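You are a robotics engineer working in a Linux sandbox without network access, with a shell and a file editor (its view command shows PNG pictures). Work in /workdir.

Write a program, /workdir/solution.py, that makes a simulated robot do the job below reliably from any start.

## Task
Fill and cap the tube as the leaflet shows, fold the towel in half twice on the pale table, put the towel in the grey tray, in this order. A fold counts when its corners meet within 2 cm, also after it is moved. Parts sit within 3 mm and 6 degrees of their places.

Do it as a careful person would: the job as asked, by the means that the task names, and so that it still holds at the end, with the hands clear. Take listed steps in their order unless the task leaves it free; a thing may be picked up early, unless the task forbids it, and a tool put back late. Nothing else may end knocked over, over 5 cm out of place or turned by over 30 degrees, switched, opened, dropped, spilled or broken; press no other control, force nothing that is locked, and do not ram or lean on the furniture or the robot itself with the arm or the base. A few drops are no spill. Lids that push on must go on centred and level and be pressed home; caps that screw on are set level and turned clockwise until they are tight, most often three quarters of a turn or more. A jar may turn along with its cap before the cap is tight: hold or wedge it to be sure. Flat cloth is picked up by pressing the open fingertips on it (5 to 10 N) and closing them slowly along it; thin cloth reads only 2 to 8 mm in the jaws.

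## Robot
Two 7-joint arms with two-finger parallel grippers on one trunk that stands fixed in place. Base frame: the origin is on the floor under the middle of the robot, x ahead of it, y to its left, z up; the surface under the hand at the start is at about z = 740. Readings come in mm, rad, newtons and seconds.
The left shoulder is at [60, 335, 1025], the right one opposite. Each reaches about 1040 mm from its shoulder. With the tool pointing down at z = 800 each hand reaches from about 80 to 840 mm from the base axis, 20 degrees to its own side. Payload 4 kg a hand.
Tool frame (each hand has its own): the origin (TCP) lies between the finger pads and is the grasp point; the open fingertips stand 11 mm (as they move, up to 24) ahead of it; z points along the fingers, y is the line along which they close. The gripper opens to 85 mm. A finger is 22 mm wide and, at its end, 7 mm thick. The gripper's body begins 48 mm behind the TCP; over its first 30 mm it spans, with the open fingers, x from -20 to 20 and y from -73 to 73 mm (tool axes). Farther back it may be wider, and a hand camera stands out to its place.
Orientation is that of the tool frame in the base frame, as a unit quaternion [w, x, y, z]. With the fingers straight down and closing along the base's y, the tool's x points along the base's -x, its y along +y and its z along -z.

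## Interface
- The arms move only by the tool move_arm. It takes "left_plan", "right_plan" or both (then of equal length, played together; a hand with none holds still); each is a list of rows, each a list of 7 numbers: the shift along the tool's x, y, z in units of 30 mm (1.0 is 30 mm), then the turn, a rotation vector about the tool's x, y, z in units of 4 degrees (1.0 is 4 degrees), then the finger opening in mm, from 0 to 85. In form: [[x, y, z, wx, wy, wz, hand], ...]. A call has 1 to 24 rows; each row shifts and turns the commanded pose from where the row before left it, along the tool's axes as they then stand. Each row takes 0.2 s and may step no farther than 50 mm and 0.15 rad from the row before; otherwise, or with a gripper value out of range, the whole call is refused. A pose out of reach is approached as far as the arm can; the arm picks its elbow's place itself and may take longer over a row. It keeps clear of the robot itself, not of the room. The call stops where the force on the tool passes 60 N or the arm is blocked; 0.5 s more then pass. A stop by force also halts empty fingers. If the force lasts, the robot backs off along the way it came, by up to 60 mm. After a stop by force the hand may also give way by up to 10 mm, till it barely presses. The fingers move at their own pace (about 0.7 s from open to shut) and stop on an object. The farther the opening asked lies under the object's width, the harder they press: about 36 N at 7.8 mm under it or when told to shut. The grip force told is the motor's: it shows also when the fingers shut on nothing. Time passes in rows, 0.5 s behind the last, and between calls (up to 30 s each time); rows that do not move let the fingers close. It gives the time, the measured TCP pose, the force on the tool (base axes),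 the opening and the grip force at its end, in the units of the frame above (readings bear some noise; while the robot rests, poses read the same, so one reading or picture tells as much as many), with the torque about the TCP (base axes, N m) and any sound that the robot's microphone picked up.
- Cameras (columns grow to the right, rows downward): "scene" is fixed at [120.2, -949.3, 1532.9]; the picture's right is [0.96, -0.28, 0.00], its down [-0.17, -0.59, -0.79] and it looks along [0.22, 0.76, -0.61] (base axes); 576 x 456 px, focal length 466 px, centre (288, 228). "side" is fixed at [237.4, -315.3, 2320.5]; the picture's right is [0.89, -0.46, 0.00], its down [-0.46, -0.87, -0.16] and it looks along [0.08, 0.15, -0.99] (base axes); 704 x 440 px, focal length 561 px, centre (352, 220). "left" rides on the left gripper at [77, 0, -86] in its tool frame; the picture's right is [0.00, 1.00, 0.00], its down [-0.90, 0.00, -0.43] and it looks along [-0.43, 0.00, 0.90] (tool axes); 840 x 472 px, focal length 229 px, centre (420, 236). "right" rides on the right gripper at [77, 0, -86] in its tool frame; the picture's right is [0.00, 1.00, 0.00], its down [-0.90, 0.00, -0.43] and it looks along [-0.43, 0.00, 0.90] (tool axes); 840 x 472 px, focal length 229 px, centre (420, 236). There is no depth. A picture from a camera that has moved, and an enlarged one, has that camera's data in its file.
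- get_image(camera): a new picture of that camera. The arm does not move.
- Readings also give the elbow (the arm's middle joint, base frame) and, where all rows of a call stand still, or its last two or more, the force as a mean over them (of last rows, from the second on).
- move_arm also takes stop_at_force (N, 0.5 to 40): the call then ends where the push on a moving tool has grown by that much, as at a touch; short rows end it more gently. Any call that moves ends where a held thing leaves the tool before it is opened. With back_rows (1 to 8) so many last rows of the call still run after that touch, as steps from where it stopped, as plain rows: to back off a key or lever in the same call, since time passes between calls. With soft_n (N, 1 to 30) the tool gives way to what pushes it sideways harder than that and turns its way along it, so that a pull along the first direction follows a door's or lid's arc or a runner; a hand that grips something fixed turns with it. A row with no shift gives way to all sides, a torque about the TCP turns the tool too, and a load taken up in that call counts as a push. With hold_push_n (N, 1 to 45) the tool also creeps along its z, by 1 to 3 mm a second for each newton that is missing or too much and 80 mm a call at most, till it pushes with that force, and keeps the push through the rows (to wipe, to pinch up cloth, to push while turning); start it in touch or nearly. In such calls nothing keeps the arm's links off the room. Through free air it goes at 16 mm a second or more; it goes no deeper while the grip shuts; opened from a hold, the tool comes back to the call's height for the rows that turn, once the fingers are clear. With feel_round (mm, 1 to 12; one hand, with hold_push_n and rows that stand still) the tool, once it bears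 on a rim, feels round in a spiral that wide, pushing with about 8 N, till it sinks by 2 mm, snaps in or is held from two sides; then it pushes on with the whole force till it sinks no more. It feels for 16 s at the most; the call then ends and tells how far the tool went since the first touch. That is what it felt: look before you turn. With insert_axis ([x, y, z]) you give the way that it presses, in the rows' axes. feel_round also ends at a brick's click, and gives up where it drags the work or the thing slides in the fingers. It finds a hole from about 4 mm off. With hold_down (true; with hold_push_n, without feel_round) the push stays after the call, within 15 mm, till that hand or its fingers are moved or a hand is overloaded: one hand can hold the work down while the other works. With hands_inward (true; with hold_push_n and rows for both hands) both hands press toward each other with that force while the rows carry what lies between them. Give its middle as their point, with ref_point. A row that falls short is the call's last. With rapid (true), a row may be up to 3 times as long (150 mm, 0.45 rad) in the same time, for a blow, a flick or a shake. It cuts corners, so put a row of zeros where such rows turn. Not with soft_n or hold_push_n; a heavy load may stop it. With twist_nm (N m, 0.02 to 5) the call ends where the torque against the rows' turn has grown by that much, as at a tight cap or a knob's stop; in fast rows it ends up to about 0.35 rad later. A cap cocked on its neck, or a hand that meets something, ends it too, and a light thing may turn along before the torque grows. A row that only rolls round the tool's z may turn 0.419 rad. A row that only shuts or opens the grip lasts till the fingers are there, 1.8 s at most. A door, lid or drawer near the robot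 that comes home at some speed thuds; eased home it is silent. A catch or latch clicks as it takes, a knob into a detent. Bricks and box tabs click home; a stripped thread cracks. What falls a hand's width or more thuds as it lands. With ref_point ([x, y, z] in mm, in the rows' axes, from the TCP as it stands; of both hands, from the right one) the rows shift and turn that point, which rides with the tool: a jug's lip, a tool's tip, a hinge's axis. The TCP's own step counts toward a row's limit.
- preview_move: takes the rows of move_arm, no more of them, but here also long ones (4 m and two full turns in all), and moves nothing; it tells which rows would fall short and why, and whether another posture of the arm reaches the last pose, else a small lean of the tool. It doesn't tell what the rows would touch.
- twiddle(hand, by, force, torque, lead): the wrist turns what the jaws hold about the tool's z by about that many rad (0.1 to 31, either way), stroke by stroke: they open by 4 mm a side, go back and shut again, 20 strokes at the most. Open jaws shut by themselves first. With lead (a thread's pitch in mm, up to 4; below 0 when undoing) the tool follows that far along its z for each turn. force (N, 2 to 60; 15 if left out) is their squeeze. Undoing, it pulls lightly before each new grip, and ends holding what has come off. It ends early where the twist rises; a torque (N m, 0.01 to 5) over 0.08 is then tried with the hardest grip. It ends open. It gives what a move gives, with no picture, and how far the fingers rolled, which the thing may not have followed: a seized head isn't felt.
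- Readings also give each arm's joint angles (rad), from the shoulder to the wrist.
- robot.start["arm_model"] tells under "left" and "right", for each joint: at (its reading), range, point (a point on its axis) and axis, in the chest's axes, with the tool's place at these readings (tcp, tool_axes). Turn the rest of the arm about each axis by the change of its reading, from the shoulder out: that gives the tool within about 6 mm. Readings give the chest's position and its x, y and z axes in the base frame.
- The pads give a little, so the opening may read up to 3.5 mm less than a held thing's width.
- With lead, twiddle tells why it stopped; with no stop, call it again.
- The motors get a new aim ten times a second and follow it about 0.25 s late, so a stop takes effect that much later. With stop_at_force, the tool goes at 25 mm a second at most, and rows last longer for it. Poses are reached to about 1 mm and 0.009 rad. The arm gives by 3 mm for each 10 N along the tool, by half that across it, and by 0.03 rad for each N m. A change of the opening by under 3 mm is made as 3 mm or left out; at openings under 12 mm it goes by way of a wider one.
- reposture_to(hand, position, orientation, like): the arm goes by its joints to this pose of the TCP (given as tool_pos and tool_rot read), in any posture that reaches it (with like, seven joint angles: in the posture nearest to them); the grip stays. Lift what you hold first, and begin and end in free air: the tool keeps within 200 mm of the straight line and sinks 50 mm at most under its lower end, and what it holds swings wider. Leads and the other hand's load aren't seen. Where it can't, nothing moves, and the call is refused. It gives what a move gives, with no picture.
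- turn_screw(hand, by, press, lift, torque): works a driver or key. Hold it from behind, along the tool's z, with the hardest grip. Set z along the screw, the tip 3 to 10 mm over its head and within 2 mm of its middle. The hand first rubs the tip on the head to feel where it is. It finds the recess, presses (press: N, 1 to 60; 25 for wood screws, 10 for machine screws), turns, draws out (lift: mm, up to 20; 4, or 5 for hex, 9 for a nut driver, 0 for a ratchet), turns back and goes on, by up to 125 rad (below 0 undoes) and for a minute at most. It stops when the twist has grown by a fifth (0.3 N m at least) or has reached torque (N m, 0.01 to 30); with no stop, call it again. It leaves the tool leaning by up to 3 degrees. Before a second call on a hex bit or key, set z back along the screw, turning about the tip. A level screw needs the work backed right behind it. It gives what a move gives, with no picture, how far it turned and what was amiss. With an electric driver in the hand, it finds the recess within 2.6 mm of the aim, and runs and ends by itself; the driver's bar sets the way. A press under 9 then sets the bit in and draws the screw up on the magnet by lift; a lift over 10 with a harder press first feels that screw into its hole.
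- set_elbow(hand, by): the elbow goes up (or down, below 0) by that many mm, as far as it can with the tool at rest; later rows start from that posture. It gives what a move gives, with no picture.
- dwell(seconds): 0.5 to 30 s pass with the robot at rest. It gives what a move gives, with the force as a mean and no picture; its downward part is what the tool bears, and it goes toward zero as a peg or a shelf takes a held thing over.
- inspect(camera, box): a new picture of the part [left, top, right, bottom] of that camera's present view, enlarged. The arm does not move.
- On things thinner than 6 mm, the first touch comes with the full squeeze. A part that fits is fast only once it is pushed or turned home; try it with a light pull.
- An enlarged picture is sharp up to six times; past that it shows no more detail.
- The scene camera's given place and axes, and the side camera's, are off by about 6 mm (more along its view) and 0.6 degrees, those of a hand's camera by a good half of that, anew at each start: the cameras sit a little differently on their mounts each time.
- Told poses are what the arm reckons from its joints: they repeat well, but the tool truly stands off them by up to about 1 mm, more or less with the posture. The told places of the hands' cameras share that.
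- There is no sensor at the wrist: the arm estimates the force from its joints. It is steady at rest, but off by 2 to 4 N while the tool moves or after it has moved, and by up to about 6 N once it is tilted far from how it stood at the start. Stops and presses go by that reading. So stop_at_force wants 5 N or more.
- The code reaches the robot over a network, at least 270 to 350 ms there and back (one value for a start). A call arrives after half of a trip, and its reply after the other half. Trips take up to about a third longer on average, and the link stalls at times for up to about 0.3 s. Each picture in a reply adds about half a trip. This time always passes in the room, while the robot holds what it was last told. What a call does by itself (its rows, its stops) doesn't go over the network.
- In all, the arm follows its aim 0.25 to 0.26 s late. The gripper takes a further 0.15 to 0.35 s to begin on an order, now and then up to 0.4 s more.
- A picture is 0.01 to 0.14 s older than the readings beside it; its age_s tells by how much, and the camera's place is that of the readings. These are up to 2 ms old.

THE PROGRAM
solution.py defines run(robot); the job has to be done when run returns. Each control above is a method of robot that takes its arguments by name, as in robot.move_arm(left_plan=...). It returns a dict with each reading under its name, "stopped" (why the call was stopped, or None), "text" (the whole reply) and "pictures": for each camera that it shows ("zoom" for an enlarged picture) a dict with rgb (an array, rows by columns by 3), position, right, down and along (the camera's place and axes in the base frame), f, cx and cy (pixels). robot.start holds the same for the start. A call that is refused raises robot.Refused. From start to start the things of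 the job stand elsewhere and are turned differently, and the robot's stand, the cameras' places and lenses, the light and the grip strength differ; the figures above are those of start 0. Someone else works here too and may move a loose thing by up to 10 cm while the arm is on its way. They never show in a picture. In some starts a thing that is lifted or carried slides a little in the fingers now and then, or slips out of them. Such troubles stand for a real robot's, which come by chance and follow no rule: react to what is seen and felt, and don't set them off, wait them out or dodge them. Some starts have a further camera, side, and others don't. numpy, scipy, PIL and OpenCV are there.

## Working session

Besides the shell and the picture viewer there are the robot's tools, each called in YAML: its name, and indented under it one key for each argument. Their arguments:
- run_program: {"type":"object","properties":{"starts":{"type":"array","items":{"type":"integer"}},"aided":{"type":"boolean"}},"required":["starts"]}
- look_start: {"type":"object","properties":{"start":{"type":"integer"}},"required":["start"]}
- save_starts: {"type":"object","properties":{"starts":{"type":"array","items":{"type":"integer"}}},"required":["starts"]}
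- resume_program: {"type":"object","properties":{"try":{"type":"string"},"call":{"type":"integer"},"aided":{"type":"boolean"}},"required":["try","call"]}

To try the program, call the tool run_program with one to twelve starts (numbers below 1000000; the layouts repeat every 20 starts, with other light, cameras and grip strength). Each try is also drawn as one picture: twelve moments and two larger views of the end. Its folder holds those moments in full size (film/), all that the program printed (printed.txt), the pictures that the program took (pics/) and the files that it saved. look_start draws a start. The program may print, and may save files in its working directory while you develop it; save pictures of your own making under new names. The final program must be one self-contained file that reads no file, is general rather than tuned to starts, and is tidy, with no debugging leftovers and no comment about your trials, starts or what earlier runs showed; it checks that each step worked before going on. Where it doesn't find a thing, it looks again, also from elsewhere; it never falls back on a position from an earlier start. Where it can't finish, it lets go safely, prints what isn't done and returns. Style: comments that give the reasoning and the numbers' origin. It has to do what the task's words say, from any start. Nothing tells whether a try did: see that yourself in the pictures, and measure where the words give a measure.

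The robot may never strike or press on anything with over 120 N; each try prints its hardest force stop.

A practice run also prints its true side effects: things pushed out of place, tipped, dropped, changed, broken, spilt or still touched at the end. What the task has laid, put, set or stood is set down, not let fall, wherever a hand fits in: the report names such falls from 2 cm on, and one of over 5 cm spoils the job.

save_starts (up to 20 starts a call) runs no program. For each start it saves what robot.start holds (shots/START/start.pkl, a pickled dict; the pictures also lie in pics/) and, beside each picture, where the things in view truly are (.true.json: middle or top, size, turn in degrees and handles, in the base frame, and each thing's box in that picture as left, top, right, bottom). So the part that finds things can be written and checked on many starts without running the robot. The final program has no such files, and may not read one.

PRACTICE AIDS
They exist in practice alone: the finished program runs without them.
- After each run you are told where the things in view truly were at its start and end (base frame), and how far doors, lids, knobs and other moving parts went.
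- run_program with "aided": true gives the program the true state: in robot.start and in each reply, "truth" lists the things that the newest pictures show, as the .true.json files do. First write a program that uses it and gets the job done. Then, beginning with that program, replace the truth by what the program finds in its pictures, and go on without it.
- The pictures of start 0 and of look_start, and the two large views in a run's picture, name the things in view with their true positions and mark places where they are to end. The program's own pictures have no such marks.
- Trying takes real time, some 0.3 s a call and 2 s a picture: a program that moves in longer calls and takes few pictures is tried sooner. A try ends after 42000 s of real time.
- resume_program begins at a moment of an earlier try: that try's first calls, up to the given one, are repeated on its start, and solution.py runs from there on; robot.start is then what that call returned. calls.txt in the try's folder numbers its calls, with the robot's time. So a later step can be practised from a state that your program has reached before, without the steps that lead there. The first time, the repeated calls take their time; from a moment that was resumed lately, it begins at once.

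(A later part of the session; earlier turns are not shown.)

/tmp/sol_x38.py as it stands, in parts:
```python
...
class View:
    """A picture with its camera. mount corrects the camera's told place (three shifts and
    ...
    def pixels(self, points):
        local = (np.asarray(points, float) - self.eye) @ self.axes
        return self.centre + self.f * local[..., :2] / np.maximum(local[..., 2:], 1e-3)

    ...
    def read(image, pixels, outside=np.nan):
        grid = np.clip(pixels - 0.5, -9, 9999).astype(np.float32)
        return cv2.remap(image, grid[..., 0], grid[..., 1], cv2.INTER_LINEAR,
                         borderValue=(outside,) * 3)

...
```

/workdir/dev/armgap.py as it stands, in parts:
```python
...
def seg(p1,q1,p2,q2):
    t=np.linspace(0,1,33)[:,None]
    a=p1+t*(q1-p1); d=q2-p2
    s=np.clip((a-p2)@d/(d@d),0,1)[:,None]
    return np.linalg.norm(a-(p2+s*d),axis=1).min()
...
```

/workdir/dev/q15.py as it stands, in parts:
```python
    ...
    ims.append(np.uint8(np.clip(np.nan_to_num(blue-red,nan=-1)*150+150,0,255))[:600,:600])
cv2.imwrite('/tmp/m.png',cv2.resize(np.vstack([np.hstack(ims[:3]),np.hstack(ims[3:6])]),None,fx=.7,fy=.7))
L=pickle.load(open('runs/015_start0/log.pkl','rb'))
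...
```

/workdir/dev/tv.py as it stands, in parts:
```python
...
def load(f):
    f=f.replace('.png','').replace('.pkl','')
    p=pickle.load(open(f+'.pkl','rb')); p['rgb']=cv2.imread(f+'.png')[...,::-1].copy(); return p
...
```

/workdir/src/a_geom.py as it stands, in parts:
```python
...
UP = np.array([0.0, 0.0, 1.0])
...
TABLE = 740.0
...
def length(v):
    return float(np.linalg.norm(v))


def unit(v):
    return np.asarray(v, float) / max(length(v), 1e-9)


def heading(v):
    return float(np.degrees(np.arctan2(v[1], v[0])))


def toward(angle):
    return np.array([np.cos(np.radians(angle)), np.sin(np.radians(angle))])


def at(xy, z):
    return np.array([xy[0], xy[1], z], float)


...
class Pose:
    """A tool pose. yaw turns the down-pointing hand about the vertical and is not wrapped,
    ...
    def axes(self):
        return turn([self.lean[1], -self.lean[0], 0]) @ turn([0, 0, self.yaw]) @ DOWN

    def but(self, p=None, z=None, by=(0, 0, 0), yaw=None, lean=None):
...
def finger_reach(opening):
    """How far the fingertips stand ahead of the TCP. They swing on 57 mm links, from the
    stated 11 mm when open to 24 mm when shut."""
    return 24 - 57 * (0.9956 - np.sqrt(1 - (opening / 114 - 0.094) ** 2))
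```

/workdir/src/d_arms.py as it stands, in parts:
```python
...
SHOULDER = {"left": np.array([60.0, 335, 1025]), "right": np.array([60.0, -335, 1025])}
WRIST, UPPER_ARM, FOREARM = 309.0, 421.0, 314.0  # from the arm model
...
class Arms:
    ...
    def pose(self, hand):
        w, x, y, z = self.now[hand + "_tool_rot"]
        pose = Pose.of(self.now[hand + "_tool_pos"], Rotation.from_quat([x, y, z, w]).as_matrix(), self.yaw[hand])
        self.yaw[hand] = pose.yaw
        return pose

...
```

```bash
cd /workdir; cat runs/043_start108/printed.txt; grep -v "head pan" runs/043_start108/log.txt | sed -n '1,/lane/p' | cut -c1-230
```

```text
Going on with the tube after a setback: the tube was not found under the hand.
The tube is filled and capped. The towel lies folded in the tray, its corners within 17 mm.
#8 t15 mount [ 1.8  3.1 -1.6  0.1  0.1  0. ]
#11 t22 dz -0.9
#11 t22 tube [562.8 224.5 837.5] t0.0 seen[1. 0.] ERR [-0.2  1.5  0.5] t0
#11 t22 count 0 [1.7 0.8 0.7 1.2 1.1]
#15 t28 shuttle [463.6 183.5 788.6] t0.6 seen[1. 1.] ERR [-0.4  1.5 -1.4] t0
#15 t28 grasp [463.3 183.7 827.9] 150.2 [13.6 -7.7] 16.1 0.0
#22 t39 tube [563.5 224.1 837.5] t0.0 seen[0.8 0. ] ERR [0.5 1.1 0.5] t0
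#22 t39 count 0 [1.7 0.4 0.7 0.8 0.9]
#24 t39 inhand [ 519.1  251.4 1005.4] t0.8 seen[1.  0.8] ERR [ 0.1  1.4 -0.6] t1
#32 t48 inhand [563.8 224.9 976.3] t0.2 seen[1. 1.] ERR [-0.2  1.9 -0.7] t1
#32 t48 rim [563.9 224.3 837.5] t0.0 seen[0.6 0.5] ERR [0.9 1.3 0.5] t0
#37 t56 release [562.5 223.3 917. ] [562.2 223.6 916.6]
#39 t59 inserted 1 tcp[561.6, 223.6, 977.2] F[0.0, -0.9, -1.5] w32.4 tube[562 224 837] t0 pr[  1   0 794] t0
#43 t63 shuttle [553.5 366.3 786.5] t1.8 seen[1. 1.] ERR [-1.5  2.3 -3.5] t0
#43 t63 grasp [552.3 366.7 825.8] 150.0 [-7.   4.4] 15.9 0.0
#50 t74 tube [561.9 224.8 837.5] t0.0 seen[0.9 0. ] ERR [-0.1  0.8  0.5] t0
#50 t74 count 1 [1.7 2.4 1.  1.2 1. ]
#52 t74 inhand [ 485.9  270.7 1007.2] t1.0 seen[0.9 1. ] ERR [-2.1  1.7 -0.8] t2
#57 t80 inhand [561.1 225.4 976. ] t0.8 seen[1. 1.] ERR [-1.9  2.4 -0. ] t2
#57 t80 rim [561.9 225.1 837.6] t0.0 seen[0.8 0. ] ERR [-0.1  1.1  0.6] t0
#62 t88 release [561.3 223.9 917.1] [561.8 223.8 917.5]
#64 t91 inserted 2 tcp[561.2, 223.9, 977.2] F[0.2, -0.6, -2.5] w32.0 tube[562 224 837] t0 pr[ -1   2 821] t5 pr[ -1   2 794] t0
#68 t95 shuttle [456.1 324.5 790. ] t0.9 seen[1. 1.] ERR [-0.9  1.5  0. ] t0
#68 t95 grasp [455.5 324.5 829.3] 180.0 [0.9 0. ] 40.0 0.0
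#75 t106 tube [562.1 225.  837.5] t0.0 seen[1. 0.] ERR [0.1 1.  0.5] t0
#75 t106 count 2 [1.7 1.1 2.3 1.3 1.2]
#77 t106 inhand [ 483.1  225.3 1003.1] t0.2 seen[1. 1.] ERR [-1.9  1.3 -1.9] t1
#84 t114 inhand [561.5 225.3 975.5] t0.1 seen[1. 1.] ERR [-2.5  1.3 -1.5] t2
#84 t114 rim [561.8 225.2 837.3] t0.0 seen[0.8 0. ] ERR [-0.2  1.2  0.3] t0
#88 t121 release [563.9 223.8 916.8] [564.  223.4 917. ]
#90 t124 inserted 3 tcp[564.4, 224.6, 977.2] F[-0.3, 1.2, -2.4] w31.5 tube[562 224 837] t0 pr[ -2   2 847] t1 pr[ -1   1 821] t3 pr[ -1   1 794] t0
#94 t128 shuttle [356.8 322.3 791.3] t0.2 seen[1.  0.9] ERR [-0.2  1.3  1.3] t0
#94 t128 grasp [356.6 322.4 834.6] 150.0 [ 0.2 -0.1] 42.6 0.0
#101 t140 tube [561.8 224.7 837.5] t0.0 seen[1. 0.] ERR [-0.2  0.7  0.5] t0
#101 t140 count 3 [1.7 1.2 1.2 2.5 1.4]
#103 t140 inhand [ 495.1  266.3 1003.3] t1.1 seen[0.9 1. ] ERR [-0.9  2.3  0.3] t0
#111 t150 inhand [562.  224.2 975.3] t0.1 seen[0.7 1. ] ERR [-1.   1.2  0.3] t1
#111 t150 rim [562.2 224.5 837.5] t0.0 seen[0.6 0. ] ERR [0.2 0.5 0.5] t0
#116 t158 release [563.2 222.3 918.5] [563.2 222.9 918.2]
#118 t161 inserted 4 tcp[563.1, 222.0, 978.4] F[0.7, 0.9, -0.8] w32.0 tube[562 224 837] t0 pr[  2  -1 873] t1 pr[  0   0 847] t3 pr[  1  -1 821] t1 pr[  1  -1 794] t0
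#121 t163 tube [562.  224.9 837.5] t0.0 seen[1. 0.] ERR [0.  0.9 0.5] t0
#121 t163 count 4 [1.7 1.4 1.  1.4 2.5]
#124 t166 cap [355.3 219.9 762. ] t0.0 seen[1. 1.] ERR [0.3 0.9 1. ] t0 90.921814 -46.2
#128 t173 cap [355.2 221.4 760.9] t0.0 seen[1.  0.8] ERR [ 0.2  2.4 -0.1] t0 96.86331 -46.2
#128 t173 grasp [355.2 221.4 784.4] 96.9 [-0. -0.] 95.3 0.0
#135 t185 tube [562.  224.9 837.5] t0.0 seen[1. 0.] ERR [-0.   0.9  0.5] t0
#135 t185 count 4 [1.7 1.3 0.9 1.3 2.7]
#137 t185 inhand [551.9 301.3 976.7] t2.0 seen[0.8 0.8] ERR [-0.1  1.3 -0.3] t0
#145 t195 inhand [562.  226.2 966.7] t6.0 seen[0.7 0.7] ERR [-1.   3.2  0.7] t2
#145 t195 rim [559.6 225.6 837.5] t0.0 seen[0.1 0.2] ERR [-2.4  1.6  0.5] t0
#148 t198 tube [562.2 224.8 837.5] t0.0 seen[1. 0.] ERR [0.2 0.8 0.5] t0
#148 t198 count 4 [1.7 1.5 1.1 1.3 2.7]
#150 t198 inhand [553.1 301.  975.9] t2.0 seen[0.8 0.8] ERR [ 0.1  1.  -1.1] t0
#157 t206 inhand [560.6 226.5 966.8] t6.0 seen[0.8 0.8] ERR [-0.4  3.5  0.8] t2
#157 t206 rim [559.1 226.4 837.7] t0.0 seen[0.1 0.2] ERR [-2.9  2.4  0.7] t0
#160 t210 tube [562.2 224.5 837.5] t0.0 seen[1. 0.] ERR [0.2 0.5 0.5] t0
#160 t210 count 4 [1.7 1.2 1.  1.3 2.7]
#162 t210 inhand [553.9 298.9 975.3] t1.5 seen[0.8 0.8] ERR [-0.1  0.9 -0.7] t1
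#169 t219 inhand [561.6 226.8 966.2] t5.4 seen[0.8 0.7] ERR [-0.4  3.8  0.2] t2
#169 t219 rim [559.4 226.1 837.5] t0.0 seen[0.1 0.3] ERR [-2.6  2.1  0.5] t0
#169 t219 TUBEFAIL the tube was not found under the hand
#178 t243 tube [562.  224.5 837.5] t0.0 seen[1. 0.] ERR [-0.   0.5  0.5] t0
#178 t243 count 4 [1.7 1.1 0.9 1.3 2.6]
#183 t252 cap [436.4 307.5 761.9] t0.0 seen[1. 1.] ERR [0.4 0.5 0.9] t0 96.7117 -59.7
#187 t258 cap [436.  308.7 760.8] t0.0 seen[1.  0.9] ERR [ 0.   1.7 -0.2] t0 98.19475 -58.7
#187 t258 grasp [436.  308.7 784.3] 98.2 [ 0. -0.] 53.0 0.0
#194 t269 tube [562.1 224.7 837.5] t0.0 seen[1. 0.] ERR [0.1 0.7 0.5] t0
#194 t269 count 4 [1.7 1.1 1.  1.4 2.6]
#196 t269 inhand [549.7 298.8 976.7] t1.1 seen[0.8 0.8] ERR [-0.3  1.8 -0.3] t0
#202 t277 inhand [561.5 226.6 967.2] t5.3 seen[0.8 0.8] ERR [-0.5  3.6  1.2] t1
#202 t277 rim [559.7 225.9 837.6] t0.0 seen[0.2 0.3] ERR [-2.3  1.9  0.6] t0
#206 t285 levelled tcp[562.6, 225.6, 964.3] F[-1.7, 1.0, 4.7] w9.9 tube[562 224 837] t0 pu[  1  -1 941] t1
#207 t286 push 10 False 1.8 tcp[563.0, 225.6, 962.8] F[-1.8, 0.9, 8.2] w9.9 tube[562 224 838] t0 pu[  1  -1 940] t1
#208 t288 push 18 False 4.9 tcp[563.1, 225.3, 959.7] F[-1.4, 1.0, 16.0] w9.9 tube[562 224 838] t0 pu[  2  -1 936] t6
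#209 t290 push 26 False 5.5 tcp[563.5, 224.4, 959.1] F[-2.3, 0.8, 25.6] w9.9 tube[563 224 837] t0 pu[  1  -2 936] t7
#210 t291 eased tcp[561.9, 224.9, 960.3] F[1.1, 0.6, 2.7] w9.9 tube[562 224 838] t1 pu[  0  -1 937] t6
#213 t296 push 10 False 6.3 tcp[562.5, 225.1, 958.3] F[0.3, 0.9, 9.8] w9.9 tube[563 224 837] t0 pu[  0   0 933] t0
#214 t298 push 18 True 7.2 tcp[563.0, 225.3, 957.4] F[-2.7, 1.8, 18.0] w9.9 tube[563 224 837] t0 pu[  0   0 931] t0
#215 t299 eased tcp[562.6, 225.1, 957.3] F[1.3, 1.1, 2.7] w9.9 tube[563 224 837] t0 pu[  0   0 932] t0
#216 t301 open tcp[561.5, 225.3, 956.0] F[1.4, 0.4, 0.1] w29.9 tube[562 224 837] t0 pu[  0   0 932] t0
#218 t304 end tcp[562.6, 225.2, 1040.9] F[0.9, 0.5, -1.1] w29.9 tube[562 224 837] t0 pr[  1   0 873] t1 pr[  0   0 847] t3 pr[  0   0 821] t2 pr[  0   0 794] t0 pu[  0   0 932] t0
#226 t322 mount [ 1.8 -1.  -0.6  0.1  0.1  0. ] [ 422.9 -439.2] [160.5 104.9] 3.2
#228 t326 lane 555 99.7 [ 677. -110.] [ 1.  -0.2]
```

```bash
cd /workdir; cat > dev/armpath.py <<'E'
import sys,numpy as np
sys.path.insert(0,'dev')
exec(open('src/a_geom.py').read()); exec(open('src/d_arms.py').read())
from armgap import seg
def chain(h,pose,aside):
    s=SHOULDER[h]; w=pose.p-WRIST*pose.axes[:,2]; d=length(w-s); a=unit(w-s)
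    t=(UPPER_ARM**2+d*d-FOREARM**2)/(2*d); R=np.sqrt(max(UPPER_ARM**2-t*t,1))
    left=unit(np.cross(UP,a)); up=np.cross(a,left); aside=np.clip(aside,-R,R)
    return [s,s+t*a+aside*left+np.sqrt(R*R-aside**2)*up,w,pose.p-100*pose.axes[:,2]]
def margin(l,r,ar,al=30):
    a,b=chain('left',l,al),chain('right',r,ar)
    up=min(seg(a[i],a[i+1],b[0],b[1]) for i in(1,2)); fo=min(seg(a[i],a[i+1],b[1],b[2]) for i in(1,2))
    return round(up),round(fo)
def tips_at(xy,h,yaw,lean=(0,0)):
    p=Pose(at(xy,TABLE+h),yaw,lean); return p.but(by=-finger_reach(4)*p.axes[:,2])
if __name__=='__main__':
    print('swing: (upper arm, forearm) clearances; robot stops at about (135-155, 113-118)')
    for far,left in((555,130),(555,60),(555,-20),(510,130),(510,0)):
      for L,R in(((far-221,left-20),(far+20,left)),((far-240,left-25),(far,left-25)),((far-240,left-40),(far,left-40))):
        for h0 in (120,60):
          o=[]
          for ar in (0,55):
            l,r=np.array(L,float),np.array(R,float); start=(l+r)/2; way=heading(l-r)%360; aim=np.array([far-231+80,left-150]); res=[]
            for share in np.linspace(0,1,21):
                m=start+share*(aim-start); ac=toward(way+share*(90-way)); h=h0+(380-h0)*share
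                res.append(margin(tips_at(m+120*ac,h,0),tips_at(m-120*ac,h,0),ar))
            res=np.array(res); o.append('ar%d %s@%s'%(ar,res.min(0),res.argmin(0)))
          print(far,left,L,R,'h0',h0,*o)
    print('fold 2 reach: left at heights over near grip')
    for xl,yr in((330,-210),(330,-280),(280,-210),(330,-150)):
        for ar in(0,55,80):
            r=tips_at((xl+186,yr),96,-180,(0,6)); print(xl,yr,'ar',ar,[(z,dy,margin(Pose([xl,yr+dy,z],0,(0,6)),r,ar)) for z,dy in((860,0),(860,60),(860,120),(930,100),(980,160),(1040,220),(770,0))])
E
python dev/armpath.py
```

```text
swing: (upper arm, forearm) clearances; robot stops at about (135-155, 113-118)
555 130 (334, 110) (575, 130) h0 120 ar0 [191 146]@[0 0] ar55 [149 110]@[0 0]
555 130 (334, 110) (575, 130) h0 60 ar0 [197 150]@[0 0] ar55 [154 114]@[0 0]
555 130 (315, 105) (555, 105) h0 120 ar0 [214 163]@[0 0] ar55 [171 129]@[0 0]
555 130 (315, 105) (555, 105) h0 60 ar0 [223 170]@[0 0] ar55 [180 137]@[0 0]
555 130 (315, 90) (555, 90) h0 120 ar0 [212 162]@[0 0] ar55 [169 128]@[0 0]
555 130 (315, 90) (555, 90) h0 60 ar0 [222 169]@[0 0] ar55 [179 138]@[0 0]
555 60 (334, 40) (575, 60) h0 120 ar0 [182 139]@[0 0] ar55 [141 103]@[0 0]
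555 60 (334, 40) (575, 60) h0 60 ar0 [196 150]@[0 0] ar55 [153 118]@[0 0]
555 60 (315, 35) (555, 35) h0 120 ar0 [205 157]@[0 0] ar55 [165 124]@[0 0]
555 60 (315, 35) (555, 35) h0 60 ar0 [219 168]@[0 0] ar55 [175 139]@[0 0]
555 60 (315, 20) (555, 20) h0 120 ar0 [204 156]@[0 0] ar55 [165 124]@[0 0]
555 60 (315, 20) (555, 20) h0 60 ar0 [218 168]@[0 0] ar55 [174 139]@[0 0]
555 -20 (334, -40) (575, -20) h0 120 ar0 [175 134]@[0 0] ar55 [140 103]@[0 0]
555 -20 (334, -40) (575, -20) h0 60 ar0 [191 151]@[0 0] ar55 [152 123]@[0 0]
555 -20 (315, -45) (555, -45) h0 120 ar0 [192 151]@[0 0] ar55 [160 122]@[0 0]
555 -20 (315, -45) (555, -45) h0 60 ar0 [205 167]@[0 0] ar55 [171 141]@[0 0]
555 -20 (315, -60) (555, -60) h0 120 ar0 [188 150]@[0 0] ar55 [157 122]@[0 0]
555 -20 (315, -60) (555, -60) h0 60 ar0 [201 167]@[0 0] ar55 [169 142]@[0 0]
510 130 (289, 110) (530, 130) h0 120 ar0 [207 158]@[0 0] ar55 [165 124]@[0 0]
510 130 (289, 110) (530, 130) h0 60 ar0 [217 166]@[0 0] ar55 [174 133]@[0 0]
510 130 (270, 105) (510, 105) h0 120 ar0 [231 175]@[0 0] ar55 [189 144]@[0 0]
510 130 (270, 105) (510, 105) h0 60 ar0 [240 183]@[0 0] ar55 [196 154]@[0 0]
510 130 (270, 90) (510, 90) h0 120 ar0 [229 174]@[0 0] ar55 [188 143]@[0 0]
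510 130 (270, 90) (510, 90) h0 60 ar0 [239 183]@[0 0] ar55 [195 154]@[0 0]
510 0 (289, -20) (530, 0) h0 120 ar0 [193 151]@[0 0] ar55 [160 122]@[0 0]
510 0 (289, -20) (530, 0) h0 60 ar0 [206 167]@[0 0] ar55 [169 139]@[0 0]
510 0 (270, -25) (510, -25) h0 120 ar0 [208 167]@[0 0] ar55 [176 140]@[0 0]
510 0 (270, -25) (510, -25) h0 60 ar0 [219 181]@[0 0] ar55 [186 155]@[0 0]
510 0 (270, -40) (510, -40) h0 120 ar0 [203 166]@[0 0] ar55 [173 139]@[0 0]
510 0 (270, -40) (510, -40) h0 60 ar0 [213 181]@[0 0] ar55 [183 156]@[0 0]
fold 2 reach: left at heights over near grip
330 -210 ar 0 [(860, 0, (163, 127)), (860, 60, (194, 150)), (860, 120, (237, 189)), (930, 100, (193, 148)), (980, 160, (229, 196)), (1040, 220, (273, 258)), (770, 0, (206, 191))]
330 -210 ar 55 [(860, 0, (149, 121)), (860, 60, (175, 134)), (860, 120, (210, 169)), (930, 100, (160, 119)), (980, 160, (183, 159)), (1040, 220, (221, 216)), (770, 0, (192, 184))]
330 -210 ar 80 [(860, 0, (140, 117)), (860, 60, (164, 127)), (860, 120, (197, 159)), (930, 100, (145, 104)), (980, 160, (160, 140)), (1040, 220, (197, 195)), (770, 0, (183, 180))]
330 -280 ar 0 [(860, 0, (150, 126)), (860, 60, (170, 143)), (860, 120, (204, 179)), (930, 100, (162, 132)), (980, 160, (195, 174)), (1040, 220, (239, 231)), (770, 0, (192, 192))]
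330 -280 ar 55 [(860, 0, (139, 125)), (860, 60, (153, 131)), (860, 120, (180, 160)), (930, 100, (133, 104)), (980, 160, (151, 134)), (1040, 220, (185, 184)), (770, 0, (181, 191))]
330 -280 ar 80 [(860, 0, (133, 126)), (860, 60, (143, 126)), (860, 120, (169, 151)), (930, 100, (120, 91)), (980, 160, (129, 114)), (1040, 220, (160, 160)), (770, 0, (174, 190))]
280 -210 ar 0 [(860, 0, (145, 138)), (860, 60, (181, 159)), (860, 120, (228, 196)), (930, 100, (188, 156)), (980, 160, (229, 200)), (1040, 220, (275, 259)), (770, 0, (186, 195))]
280 -210 ar 55 [(860, 0, (136, 131)), (860, 60, (163, 145)), (860, 120, (203, 178)), (930, 100, (157, 129)), (980, 160, (186, 165)), (1040, 220, (222, 217)), (770, 0, (177, 188))]
280 -210 ar 80 [(860, 0, (129, 127)), (860, 60, (155, 138)), (860, 120, (191, 169)), (930, 100, (142, 115)), (980, 160, (165, 146)), (1040, 220, (198, 195)), (770, 0, (170, 183))]
330 -150 ar 0 [(860, 0, (179, 129)), (860, 60, (218, 155)), (860, 120, (265, 196)), (930, 100, (219, 161)), (980, 160, (255, 213)), (1040, 220, (301, 276)), (770, 0, (224, 188))]
330 -150 ar 55 [(860, 0, (162, 118)), (860, 60, (196, 138)), (860, 120, (236, 177)), (930, 100, (184, 132)), (980, 160, (208, 179)), (1040, 220, (252, 241)), (770, 0, (206, 177))]
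330 -150 ar 80 [(860, 0, (152, 111)), (860, 60, (182, 129)), (860, 120, (221, 166)), (930, 100, (167, 117)), (980, 160, (186, 162)), (1040, 220, (229, 223)), (770, 0, (194, 169))]
```

```bash
cd /workdir; python dev/fold2tab.py 032 036 037 | cut -c1-130; for r in 031_start0 032_start0 036_start60 037_start74; do f=$(ls -d runs/${r%%_*}_* | head -1)/solution.py; echo $f; grep -n "opening, bite" $f; done; grep -h -E "@pinched|@down|@FOLD2|@lifted" runs/03[01]_*/log.txt | cut -c1-170 | head -40
```

```text
037_start74      14     7     0     0     2   -52    30     1     6    10     8     5   -11    57    41    16    30    23    19
037_start75      14    10     0     0     5   -42    27    -1     7    13     9    12    -4    54    38    16    30    23    17
037_start77      17     8     0     0     2   -37    27     1     7    11     9    10     0    47    37    10    27    23    11
037_start78      16     9     0     0     2   -41    29     0     7    12     9    11    -2    52    39    13    29    23    13
037_start80      11     5     0     0     1   -41   -17     0     4    13     4   -49    -7    -8    34   -42   -31    12   126
037_start81      18     7     0     0     3   -42    29     1     6    11     6    14    -3    56    39    17    35    22    18
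037_start82      14     5     0     0     2   -51    32     0     6    10     5     6   -11    57    40    17    31    23    17
                  r     l   sl0   sl1   sl2  T-L1   L3z   L4z    wl    wr    L2    L3    L4  L3-T  L4-T L3-L4   sum   L4z   MAX
runs/031_start0/solution.py
1603:        opening, bite, inset = MODE['open'], MODE['bite'], INSET + 3
1640:        opening, bite = MODE['open3'], MODE['bite3']
runs/032_start23/solution.py
1649:        opening, bite, inset = 50, 40, INSET + 3
1684:        opening, bite, aside = 80, 60, 15
runs/036_start60/solution.py
1673:        opening, bite, inset = 53, 43, INSET + 3
1710:        opening, bite, aside = 80, 60, 15
runs/037_start63/solution.py
1696:        opening, bite, inset = 58, 48, INSET + 3
1724:        opening, bite, aside = 80, 60, 15
#83 t208 @down | 337,53,3 329,-222,0 357,-222,19 366,42,19 | l 367,32,21 w4.0/35 r 359,-214,23 w3.6/35
#98 t240 @pinched left right | 339,33,10 331,-205,0 331,-212,5 336,34,32 | l 359,31,3 w6.8/26 r 540,25,2 w11.2/34
#99 t242 @lifted left right | 337,35,40 329,-201,0 328,-206,5 334,35,62 | l 357,33,33 w6.4/26 r 538,25,30 w10.8/32
#106 t252 @down | 329,-159,42 330,-203,0 329,-208,5 326,-160,63 | l 349,-161,35 w6.4/25 r 534,-167,35 w10.8/32
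#108 t256 @FOLD2 | 328,-197,18 330,-203,0 329,-208,5 323,-213,12 MAX 17
#117 t285 @pinched right | 343,-190,39 347,-200,8 344,-203,23 339,-205,29 | r 359,-155,7 w17.2/35
#118 t287 @lifted right | 340,-193,66 346,-203,35 342,-206,50 337,-209,55 | r 355,-158,34 w14.8/35
#123 t303 @down | 331,-540,70 336,-549,37 334,-553,52 329,-556,58 | l 400,260,303 w70.4/0 r 344,-505,36 w14.4/35
#83 t208 @down | 337,53,3 328,-222,0 357,-226,19 366,37,20 | l 367,28,22 w4.0/35 r 358,-218,23 w3.6/35
#98 t240 @pinched left right | 338,32,6 333,-212,0 336,-223,3 336,35,21 | l 358,31,3 w6.4/28 r 540,23,2 w13.2/35
#99 t242 @lifted left right | 337,32,36 332,-206,0 334,-218,3 333,34,51 | l 357,32,33 w6.0/25 r 538,24,31 w12.8/35
#106 t252 @down | 332,-175,33 332,-207,0 334,-218,3 328,-175,48 | l 351,-175,30 w5.6/26 r 537,-170,28 w12.8/35
#108 t256 @FOLD2 | 333,-207,18 332,-207,0 333,-219,4 327,-214,12 MAX 12
#117 t285 @pinched right | 337,-198,39 338,-202,4 335,-210,27 335,-205,31 | r 355,-159,7 w15.9/32
#118 t286 @lifted right | 333,-199,69 341,-205,31 338,-213,56 332,-208,56 | r 352,-161,36 w14.4/26
#123 t302 @down | 323,-523,57 326,-529,18 326,-538,43 320,-532,42 | l 401,260,302 w70.0/0 r 340,-484,23 w14.4/26
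```

```bash
cd /workdir; python - <<'E'
import pickle,glob
f=sorted(glob.glob('runs/043_start116/*_right.pkl'))[-2]
d=pickle.load(open(f,'rb')); print(f)
for t in d['truth']:
    if t['name'] in('towel',) or 'tray' in t['name']: print(t)
E
for s in 106 108 114 115 116 118 119 102; do n=$(grep -m1 "inside\|@AMISS the corners lie\|@DONE" runs/043_start$s/log.txt | cut -d' ' -f1); echo $s $n $(grep -m1 "@TRAY" runs/043_start$s/log.txt | cut -d' ' -f1); done; cat dev/mont.py | head -20
```

```text
runs/043_start116/419_right.pkl
{'name': 'towel', 'centre': [387.0, -513.0, 755.0], 'corners': [[276.0, -448.0, 756.0], [288.0, -596.0, 753.0], [507.0, -572.0, 759.0], [500.0, -442.0, 771.0]], 'top_z': 774.0, 'own_corners': [[277.0, -466.0, 767.0], [275.0, -464.0, 747.0], [279.0, -455.0, 751.0], [276.0, -448.0, 756.0]], 'lies_open': 0.27}
{'name': 'grey tray', 'top': [381.0, -509.0, 744.0], 'size': [200.0, 310.0], 'yaw': 94.0}
{'name': 'grey tray', 'centre': [381.0, -509.0, 755.0], 'size': [210.0, 320.0, 30.0], 'yaw': -86.0, 'tilt': 0, 'foot_top_z': [740.0, 770.0]}
106 #293 #288
108 #452 #447
114 #307 #302
115 #319 #314
116 #422 #417
118 #278 #273
119 #272 #265
102 #296 #289
import sys
from PIL import Image, ImageDraw
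# usage: mont.py out cols scale files...
out,cols,scale=sys.argv[1],int(sys.argv[2]),float(sys.argv[3]); fs=sys.argv[4:]
ims=[]
for f in fs:
    rot=f.endswith('@'); f=f.rstrip('@')
    im=Image.open(f).convert('RGB')
    if rot: im=im.rotate(180)
    im=im.resize((int(im.width*scale),int(im.height*scale)),Image.LANCZOS)
    ImageDraw.Draw(im).text((4,4),'/'.join(f.split('/')[-3:]).replace('/pics','').replace('.png',''),fill=(255,0,255),font_size=13); ims.append(im)
w=max(i.width for i in ims);h=max(i.height for i in ims)
M=Image.new('RGB',(w*cols,h*((len(ims)+cols-1)//cols)))
for j,im in enumerate(ims): M.paste(im,((j%cols)*w,(j//cols)*h))
M.save(out)
```

```bash
cd /workdir; python - <<'E'
import pickle,glob,re,numpy as np,cv2,sys
sys.path.insert(0,'dev')
src=''.join(open(f).read() for f in sorted(glob.glob('src/[a-c]_*.py'))); exec(src)
ims=[]
for s in (106,108,114,115,116,118,119,102):
    d=f'runs/043_start{s}'; n=int(re.search(r'#(\d+) t\d+ @TRAY',open(d+'/log.txt').read())[1])
    f=[f for f in sorted(glob.glob(d+'/*_right.pkl')) if int(f.split('/')[-1][:3])>n][0]
    p=pickle.load(open(f,'rb')); p['rgb']=cv2.imread(f[:-3]+'png')[...,::-1]
    v=View(p,np.zeros(6)); c=np.array([t for t in p['truth'] if t['name']=='towel'][0]['centre'])
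    px=v.pixels(np.array([c]))[0].astype(int)
    im=p['rgb'][max(0,px[1]-75):px[1]+75,max(0,px[0]-100):px[0]+100]
    im=cv2.resize(im,(500,375),interpolation=cv2.INTER_CUBIC); im=np.uint8(255*np.clip(im/np.percentile(im,99),0,1)**0.8)
    cv2.putText(im,str(s),(5,20),0,0.7,(255,0,255),2); ims.append(im)
cv2.imwrite('/tmp/m.png',np.vstack([np.hstack(ims[:4]),np.hstack(ims[4:])])[...,::-1])
E
```

```text
(no output)
```

View /tmp/m.png

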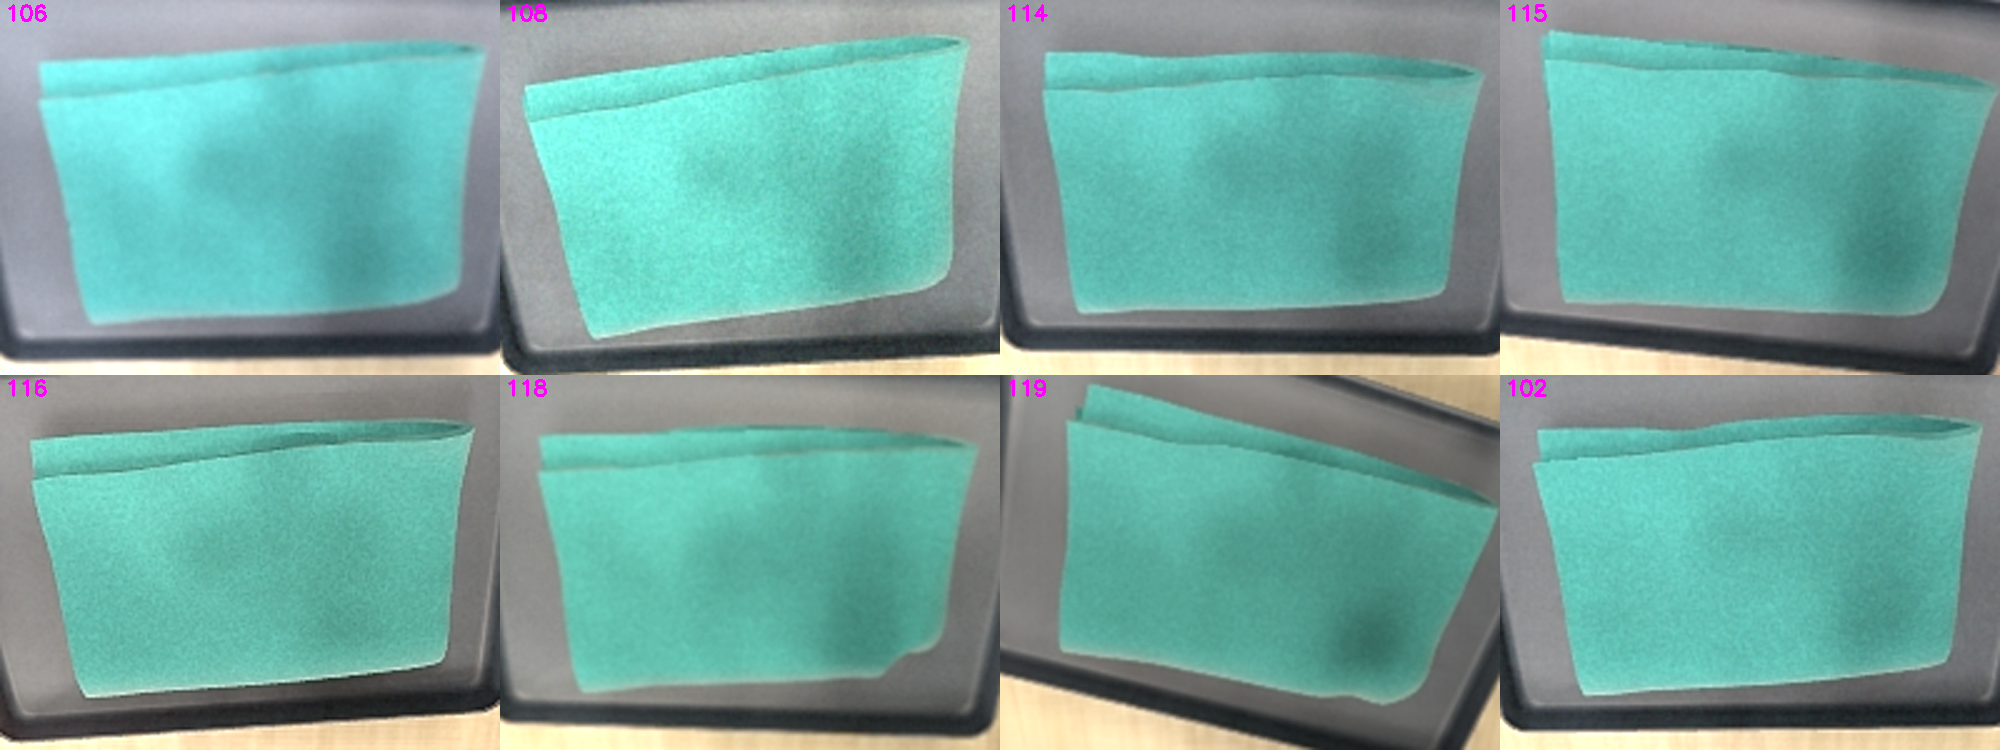

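```bash
cd /workdir; grep -h -A4 "@FOLD2" runs/043_start*/log.txt | grep -o "sides.*" | cut -c1-120; echo; grep -h -A8 "@FOLD1" runs/043_start*/log.txt | grep -oE "sides.*|@gap.*" | cut -c1-150; ls runs/043_start116/film; grep -h "@gap" runs/043_start*/log.txt | wc -l
```

```text
sides [224.5 151.1 225.9 134.8] box [230.4 149.7] fill 93.5 creases 26
sides [225.6 146.5 226.  140.8] box [229.9 147. ] fill 96.3 creases 0
sides [224.8 143.7 225.3 131. ] box [228.  143.3] fill 94.0 creases 0
sides [224.9 147.1 220.5 133.5] box [227.3 147.3] fill 93.5 creases 0
sides [226.4 148.3 223.9 137.6] box [228.7 146.6] fill 95.7 creases 0
sides [221.  148.  221.2 131.7] box [225.2 146. ] fill 93.9 creases 0
sides [224.4 145.5 225.3 137.5] box [227.  145.1] fill 96.3 creases 0
sides [227.1 147.2 221.8 137.9] box [228.5 145.9] fill 95.8 creases 0
sides [222.9 148.9 222.8 132.8] box [226.7 147.2] fill 93.7 creases 0
sides [225.5 145.8 225.9 138.4] box [227.  144.9] fill 97.0 creases 0
sides [225.1 143.5 223.  131.7] box [227.2 142.7] fill 95.8 creases 135
sides [221.8 142.3 219.8 131.2] box [224.  141.5] fill 94.9 creases 0
sides [223.8 144.5 220.8 130.1] box [226.7 143. ] fill 93.9 creases 0

@gap 13.8 [ 321.2 -214.5] [ 320.9 -213.1] [ 328.8 -224.4] | 322,-216,6 320,59,11 316,52,0 329,-226,0
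sides [229.1 286.5 230.  282.9] box [289.5 231.2] fill 97.2 creases 0
@gap 17.7 [ 324.5 -229.7] [ 322.9 -246.9] [ 323.3 -247.3] | 328,38,11 322,-232,13 322,-248,0 323,29,1
sides [224.5 295.4 228.1 280.6] box [294.2 229.3] fill 96.1 creases 0
@gap 12.1 [ 320.2 -250.3] [ 320.6 -262.1] [ 321.  -262.5] | 318,-251,6 321,21,12 315,12,0 319,-263,0
@gap 12.0 [ 313.7 -239.8] [ 310.1 -250.9] [ 310.4 -251.3] | 314,-242,6 310,29,9 303,23,0 311,-253,0
sides [223.8 283.2 223.4 275.8] box [283.5 225.2] fill 97.4 creases 0
@gap 18.6 [ 324.7 -253.3] [ 325.3 -253.1] [ 333.1 -269.9] | 325,-256,6 335,10,11 332,3,2 332,-271,1
sides [225.9 286.  230.3 282.5] box [288.5 232.1] fill 95.9 creases 0
@gap 17.0 [ 308.9 -175.5] [ 309.  -173.7] [ 315.6 -189.4] | 313,89,0 314,-188,2 308,-174,6 317,96,12
sides [226.4 291.3 232.7 284.3] box [292.4 233.5] fill 96.1 creases 0
@gap 8.6 [ 310.4 -213.9] [ 312.8 -221.3] [ 313.4 -222. ] | 318,48,0 313,-223,4 311,-216,8 319,55,7
sides [222.8 274.7 222.8 276.1] box [281.4 225.1] fill 96.6 creases 0
@gap 8.1 [ 314.7 -211.7] [ 314.5 -210.3] [ 317.7 -217.8] | 315,-212,6 316,61,10 316,58,0 318,-218,0
sides [224.7 280.9 224.6 277.2] box [281.8 227. ] fill 97.8 creases 0
@gap 16.5 [ 266.  -208.8] [ 261.7 -224.5] [ 262.  -224.8] | 267,61,12 264,-211,13 262,-226,0 264,52,0
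sides [224.1 289.2 225.2 278. ] box [288.3 228.2] fill 96.7 creases 0
@gap 15.0 [ 276.2 -225.6] [ 270.5 -239.2] [ 270.8 -239.6] | 272,41,13 274,-228,12 270,-241,1 268,37,0
@gap 14.4 [ 336.5 -270.5] [ 337.1 -284.5] [ 337.4 -284.9] | 325,-10,1 335,-286,2 333,-274,12 328,-1,6
sides [229.8 289.6 230.2 283. ] box [291.9 232.2] fill 96.6 creases 0
@gap 24.9 [ 312.4 -262. ] [ 313.2 -261.1] [ 324.3 -283.4] | 313,-263,1 326,2,14 324,-10,0 322,-284,0
@gap 15.6 [ 327.3 -282.3] [ 325.3 -297.5] [ 325.7 -297.8] | 326,-299,0 326,-25,0 326,-17,7 326,-285,14
sides [223.  281.3 224.6 278. ] box [283.8 226.9] fill 96.9 creases 0
@gap 10.6 [ 312.8 -166.2] [ 314.5 -176.2] [ 314.9 -176.6] | 307,100,11 312,-169,11 315,-178,0 303,96,0
sides [225.3 282.6 229.8 282.8] box [288.  231.4] fill 96.1 creases 0
@gap 17.5 [ 315.1 -149.9] [ 316.  -149.8] [ 322.5 -165.7] | 316,-152,6 330,119,11 327,111,0 323,-167,0
sides [226.3 290.8 230.2 282.5] box [291.6 232.2] fill 96.0 creases 0
@gap 10.4 [ 317.5 -244.5] [ 317.3 -254.3] [ 317.8 -254.9] | 316,-244,6 314,25,6 311,16,0 316,-255,0
sides [222.2 278.6 224.9 277.7] box [281.1 226.1] fill 97.2 creases 0
@gap 19.4 [ 305.7 -234.9] [ 308.8 -253.2] [ 309.4 -254. ] | 304,-235,5 304,29,11 300,23,0 308,-255,0
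@gap 15.3 [ 314.2 -222.8] [ 314.3 -237.8] [ 314.7 -238.1] | 314,-225,8 326,45,10 322,36,0 314,-239,2
sides [220.6 284.4 222.3 276.3] box [285.1 225.3] fill 96.5 creases 0
@gap 16.6 [ 309.5 -224.3] [ 312.2 -240.3] [ 312.6 -240.7] | 309,-225,6 313,40,15 307,35,0 312,-242,1
sides [222.3 282.8 226.2 277.9] box [283.8 229. ] fill 95.9 creases 0
@gap 14.3 [ 310.  -222.9] [ 306.7 -236.4] [ 307.3 -237. ] | 307,-238,0 302,35,3 302,39,11 308,-225,15
sides [221.2 277.2 219.2 277.3] box [283.  223.8] fill 96.2 creases 0
00_0s.png
01_42s.png
02_65s.png
03_101s.png
04_147s.png
05_202s.png
06_256s.png
07_363s.png
08_509s.png
09_669s.png
10_749s.png
11_876s.png
41
```

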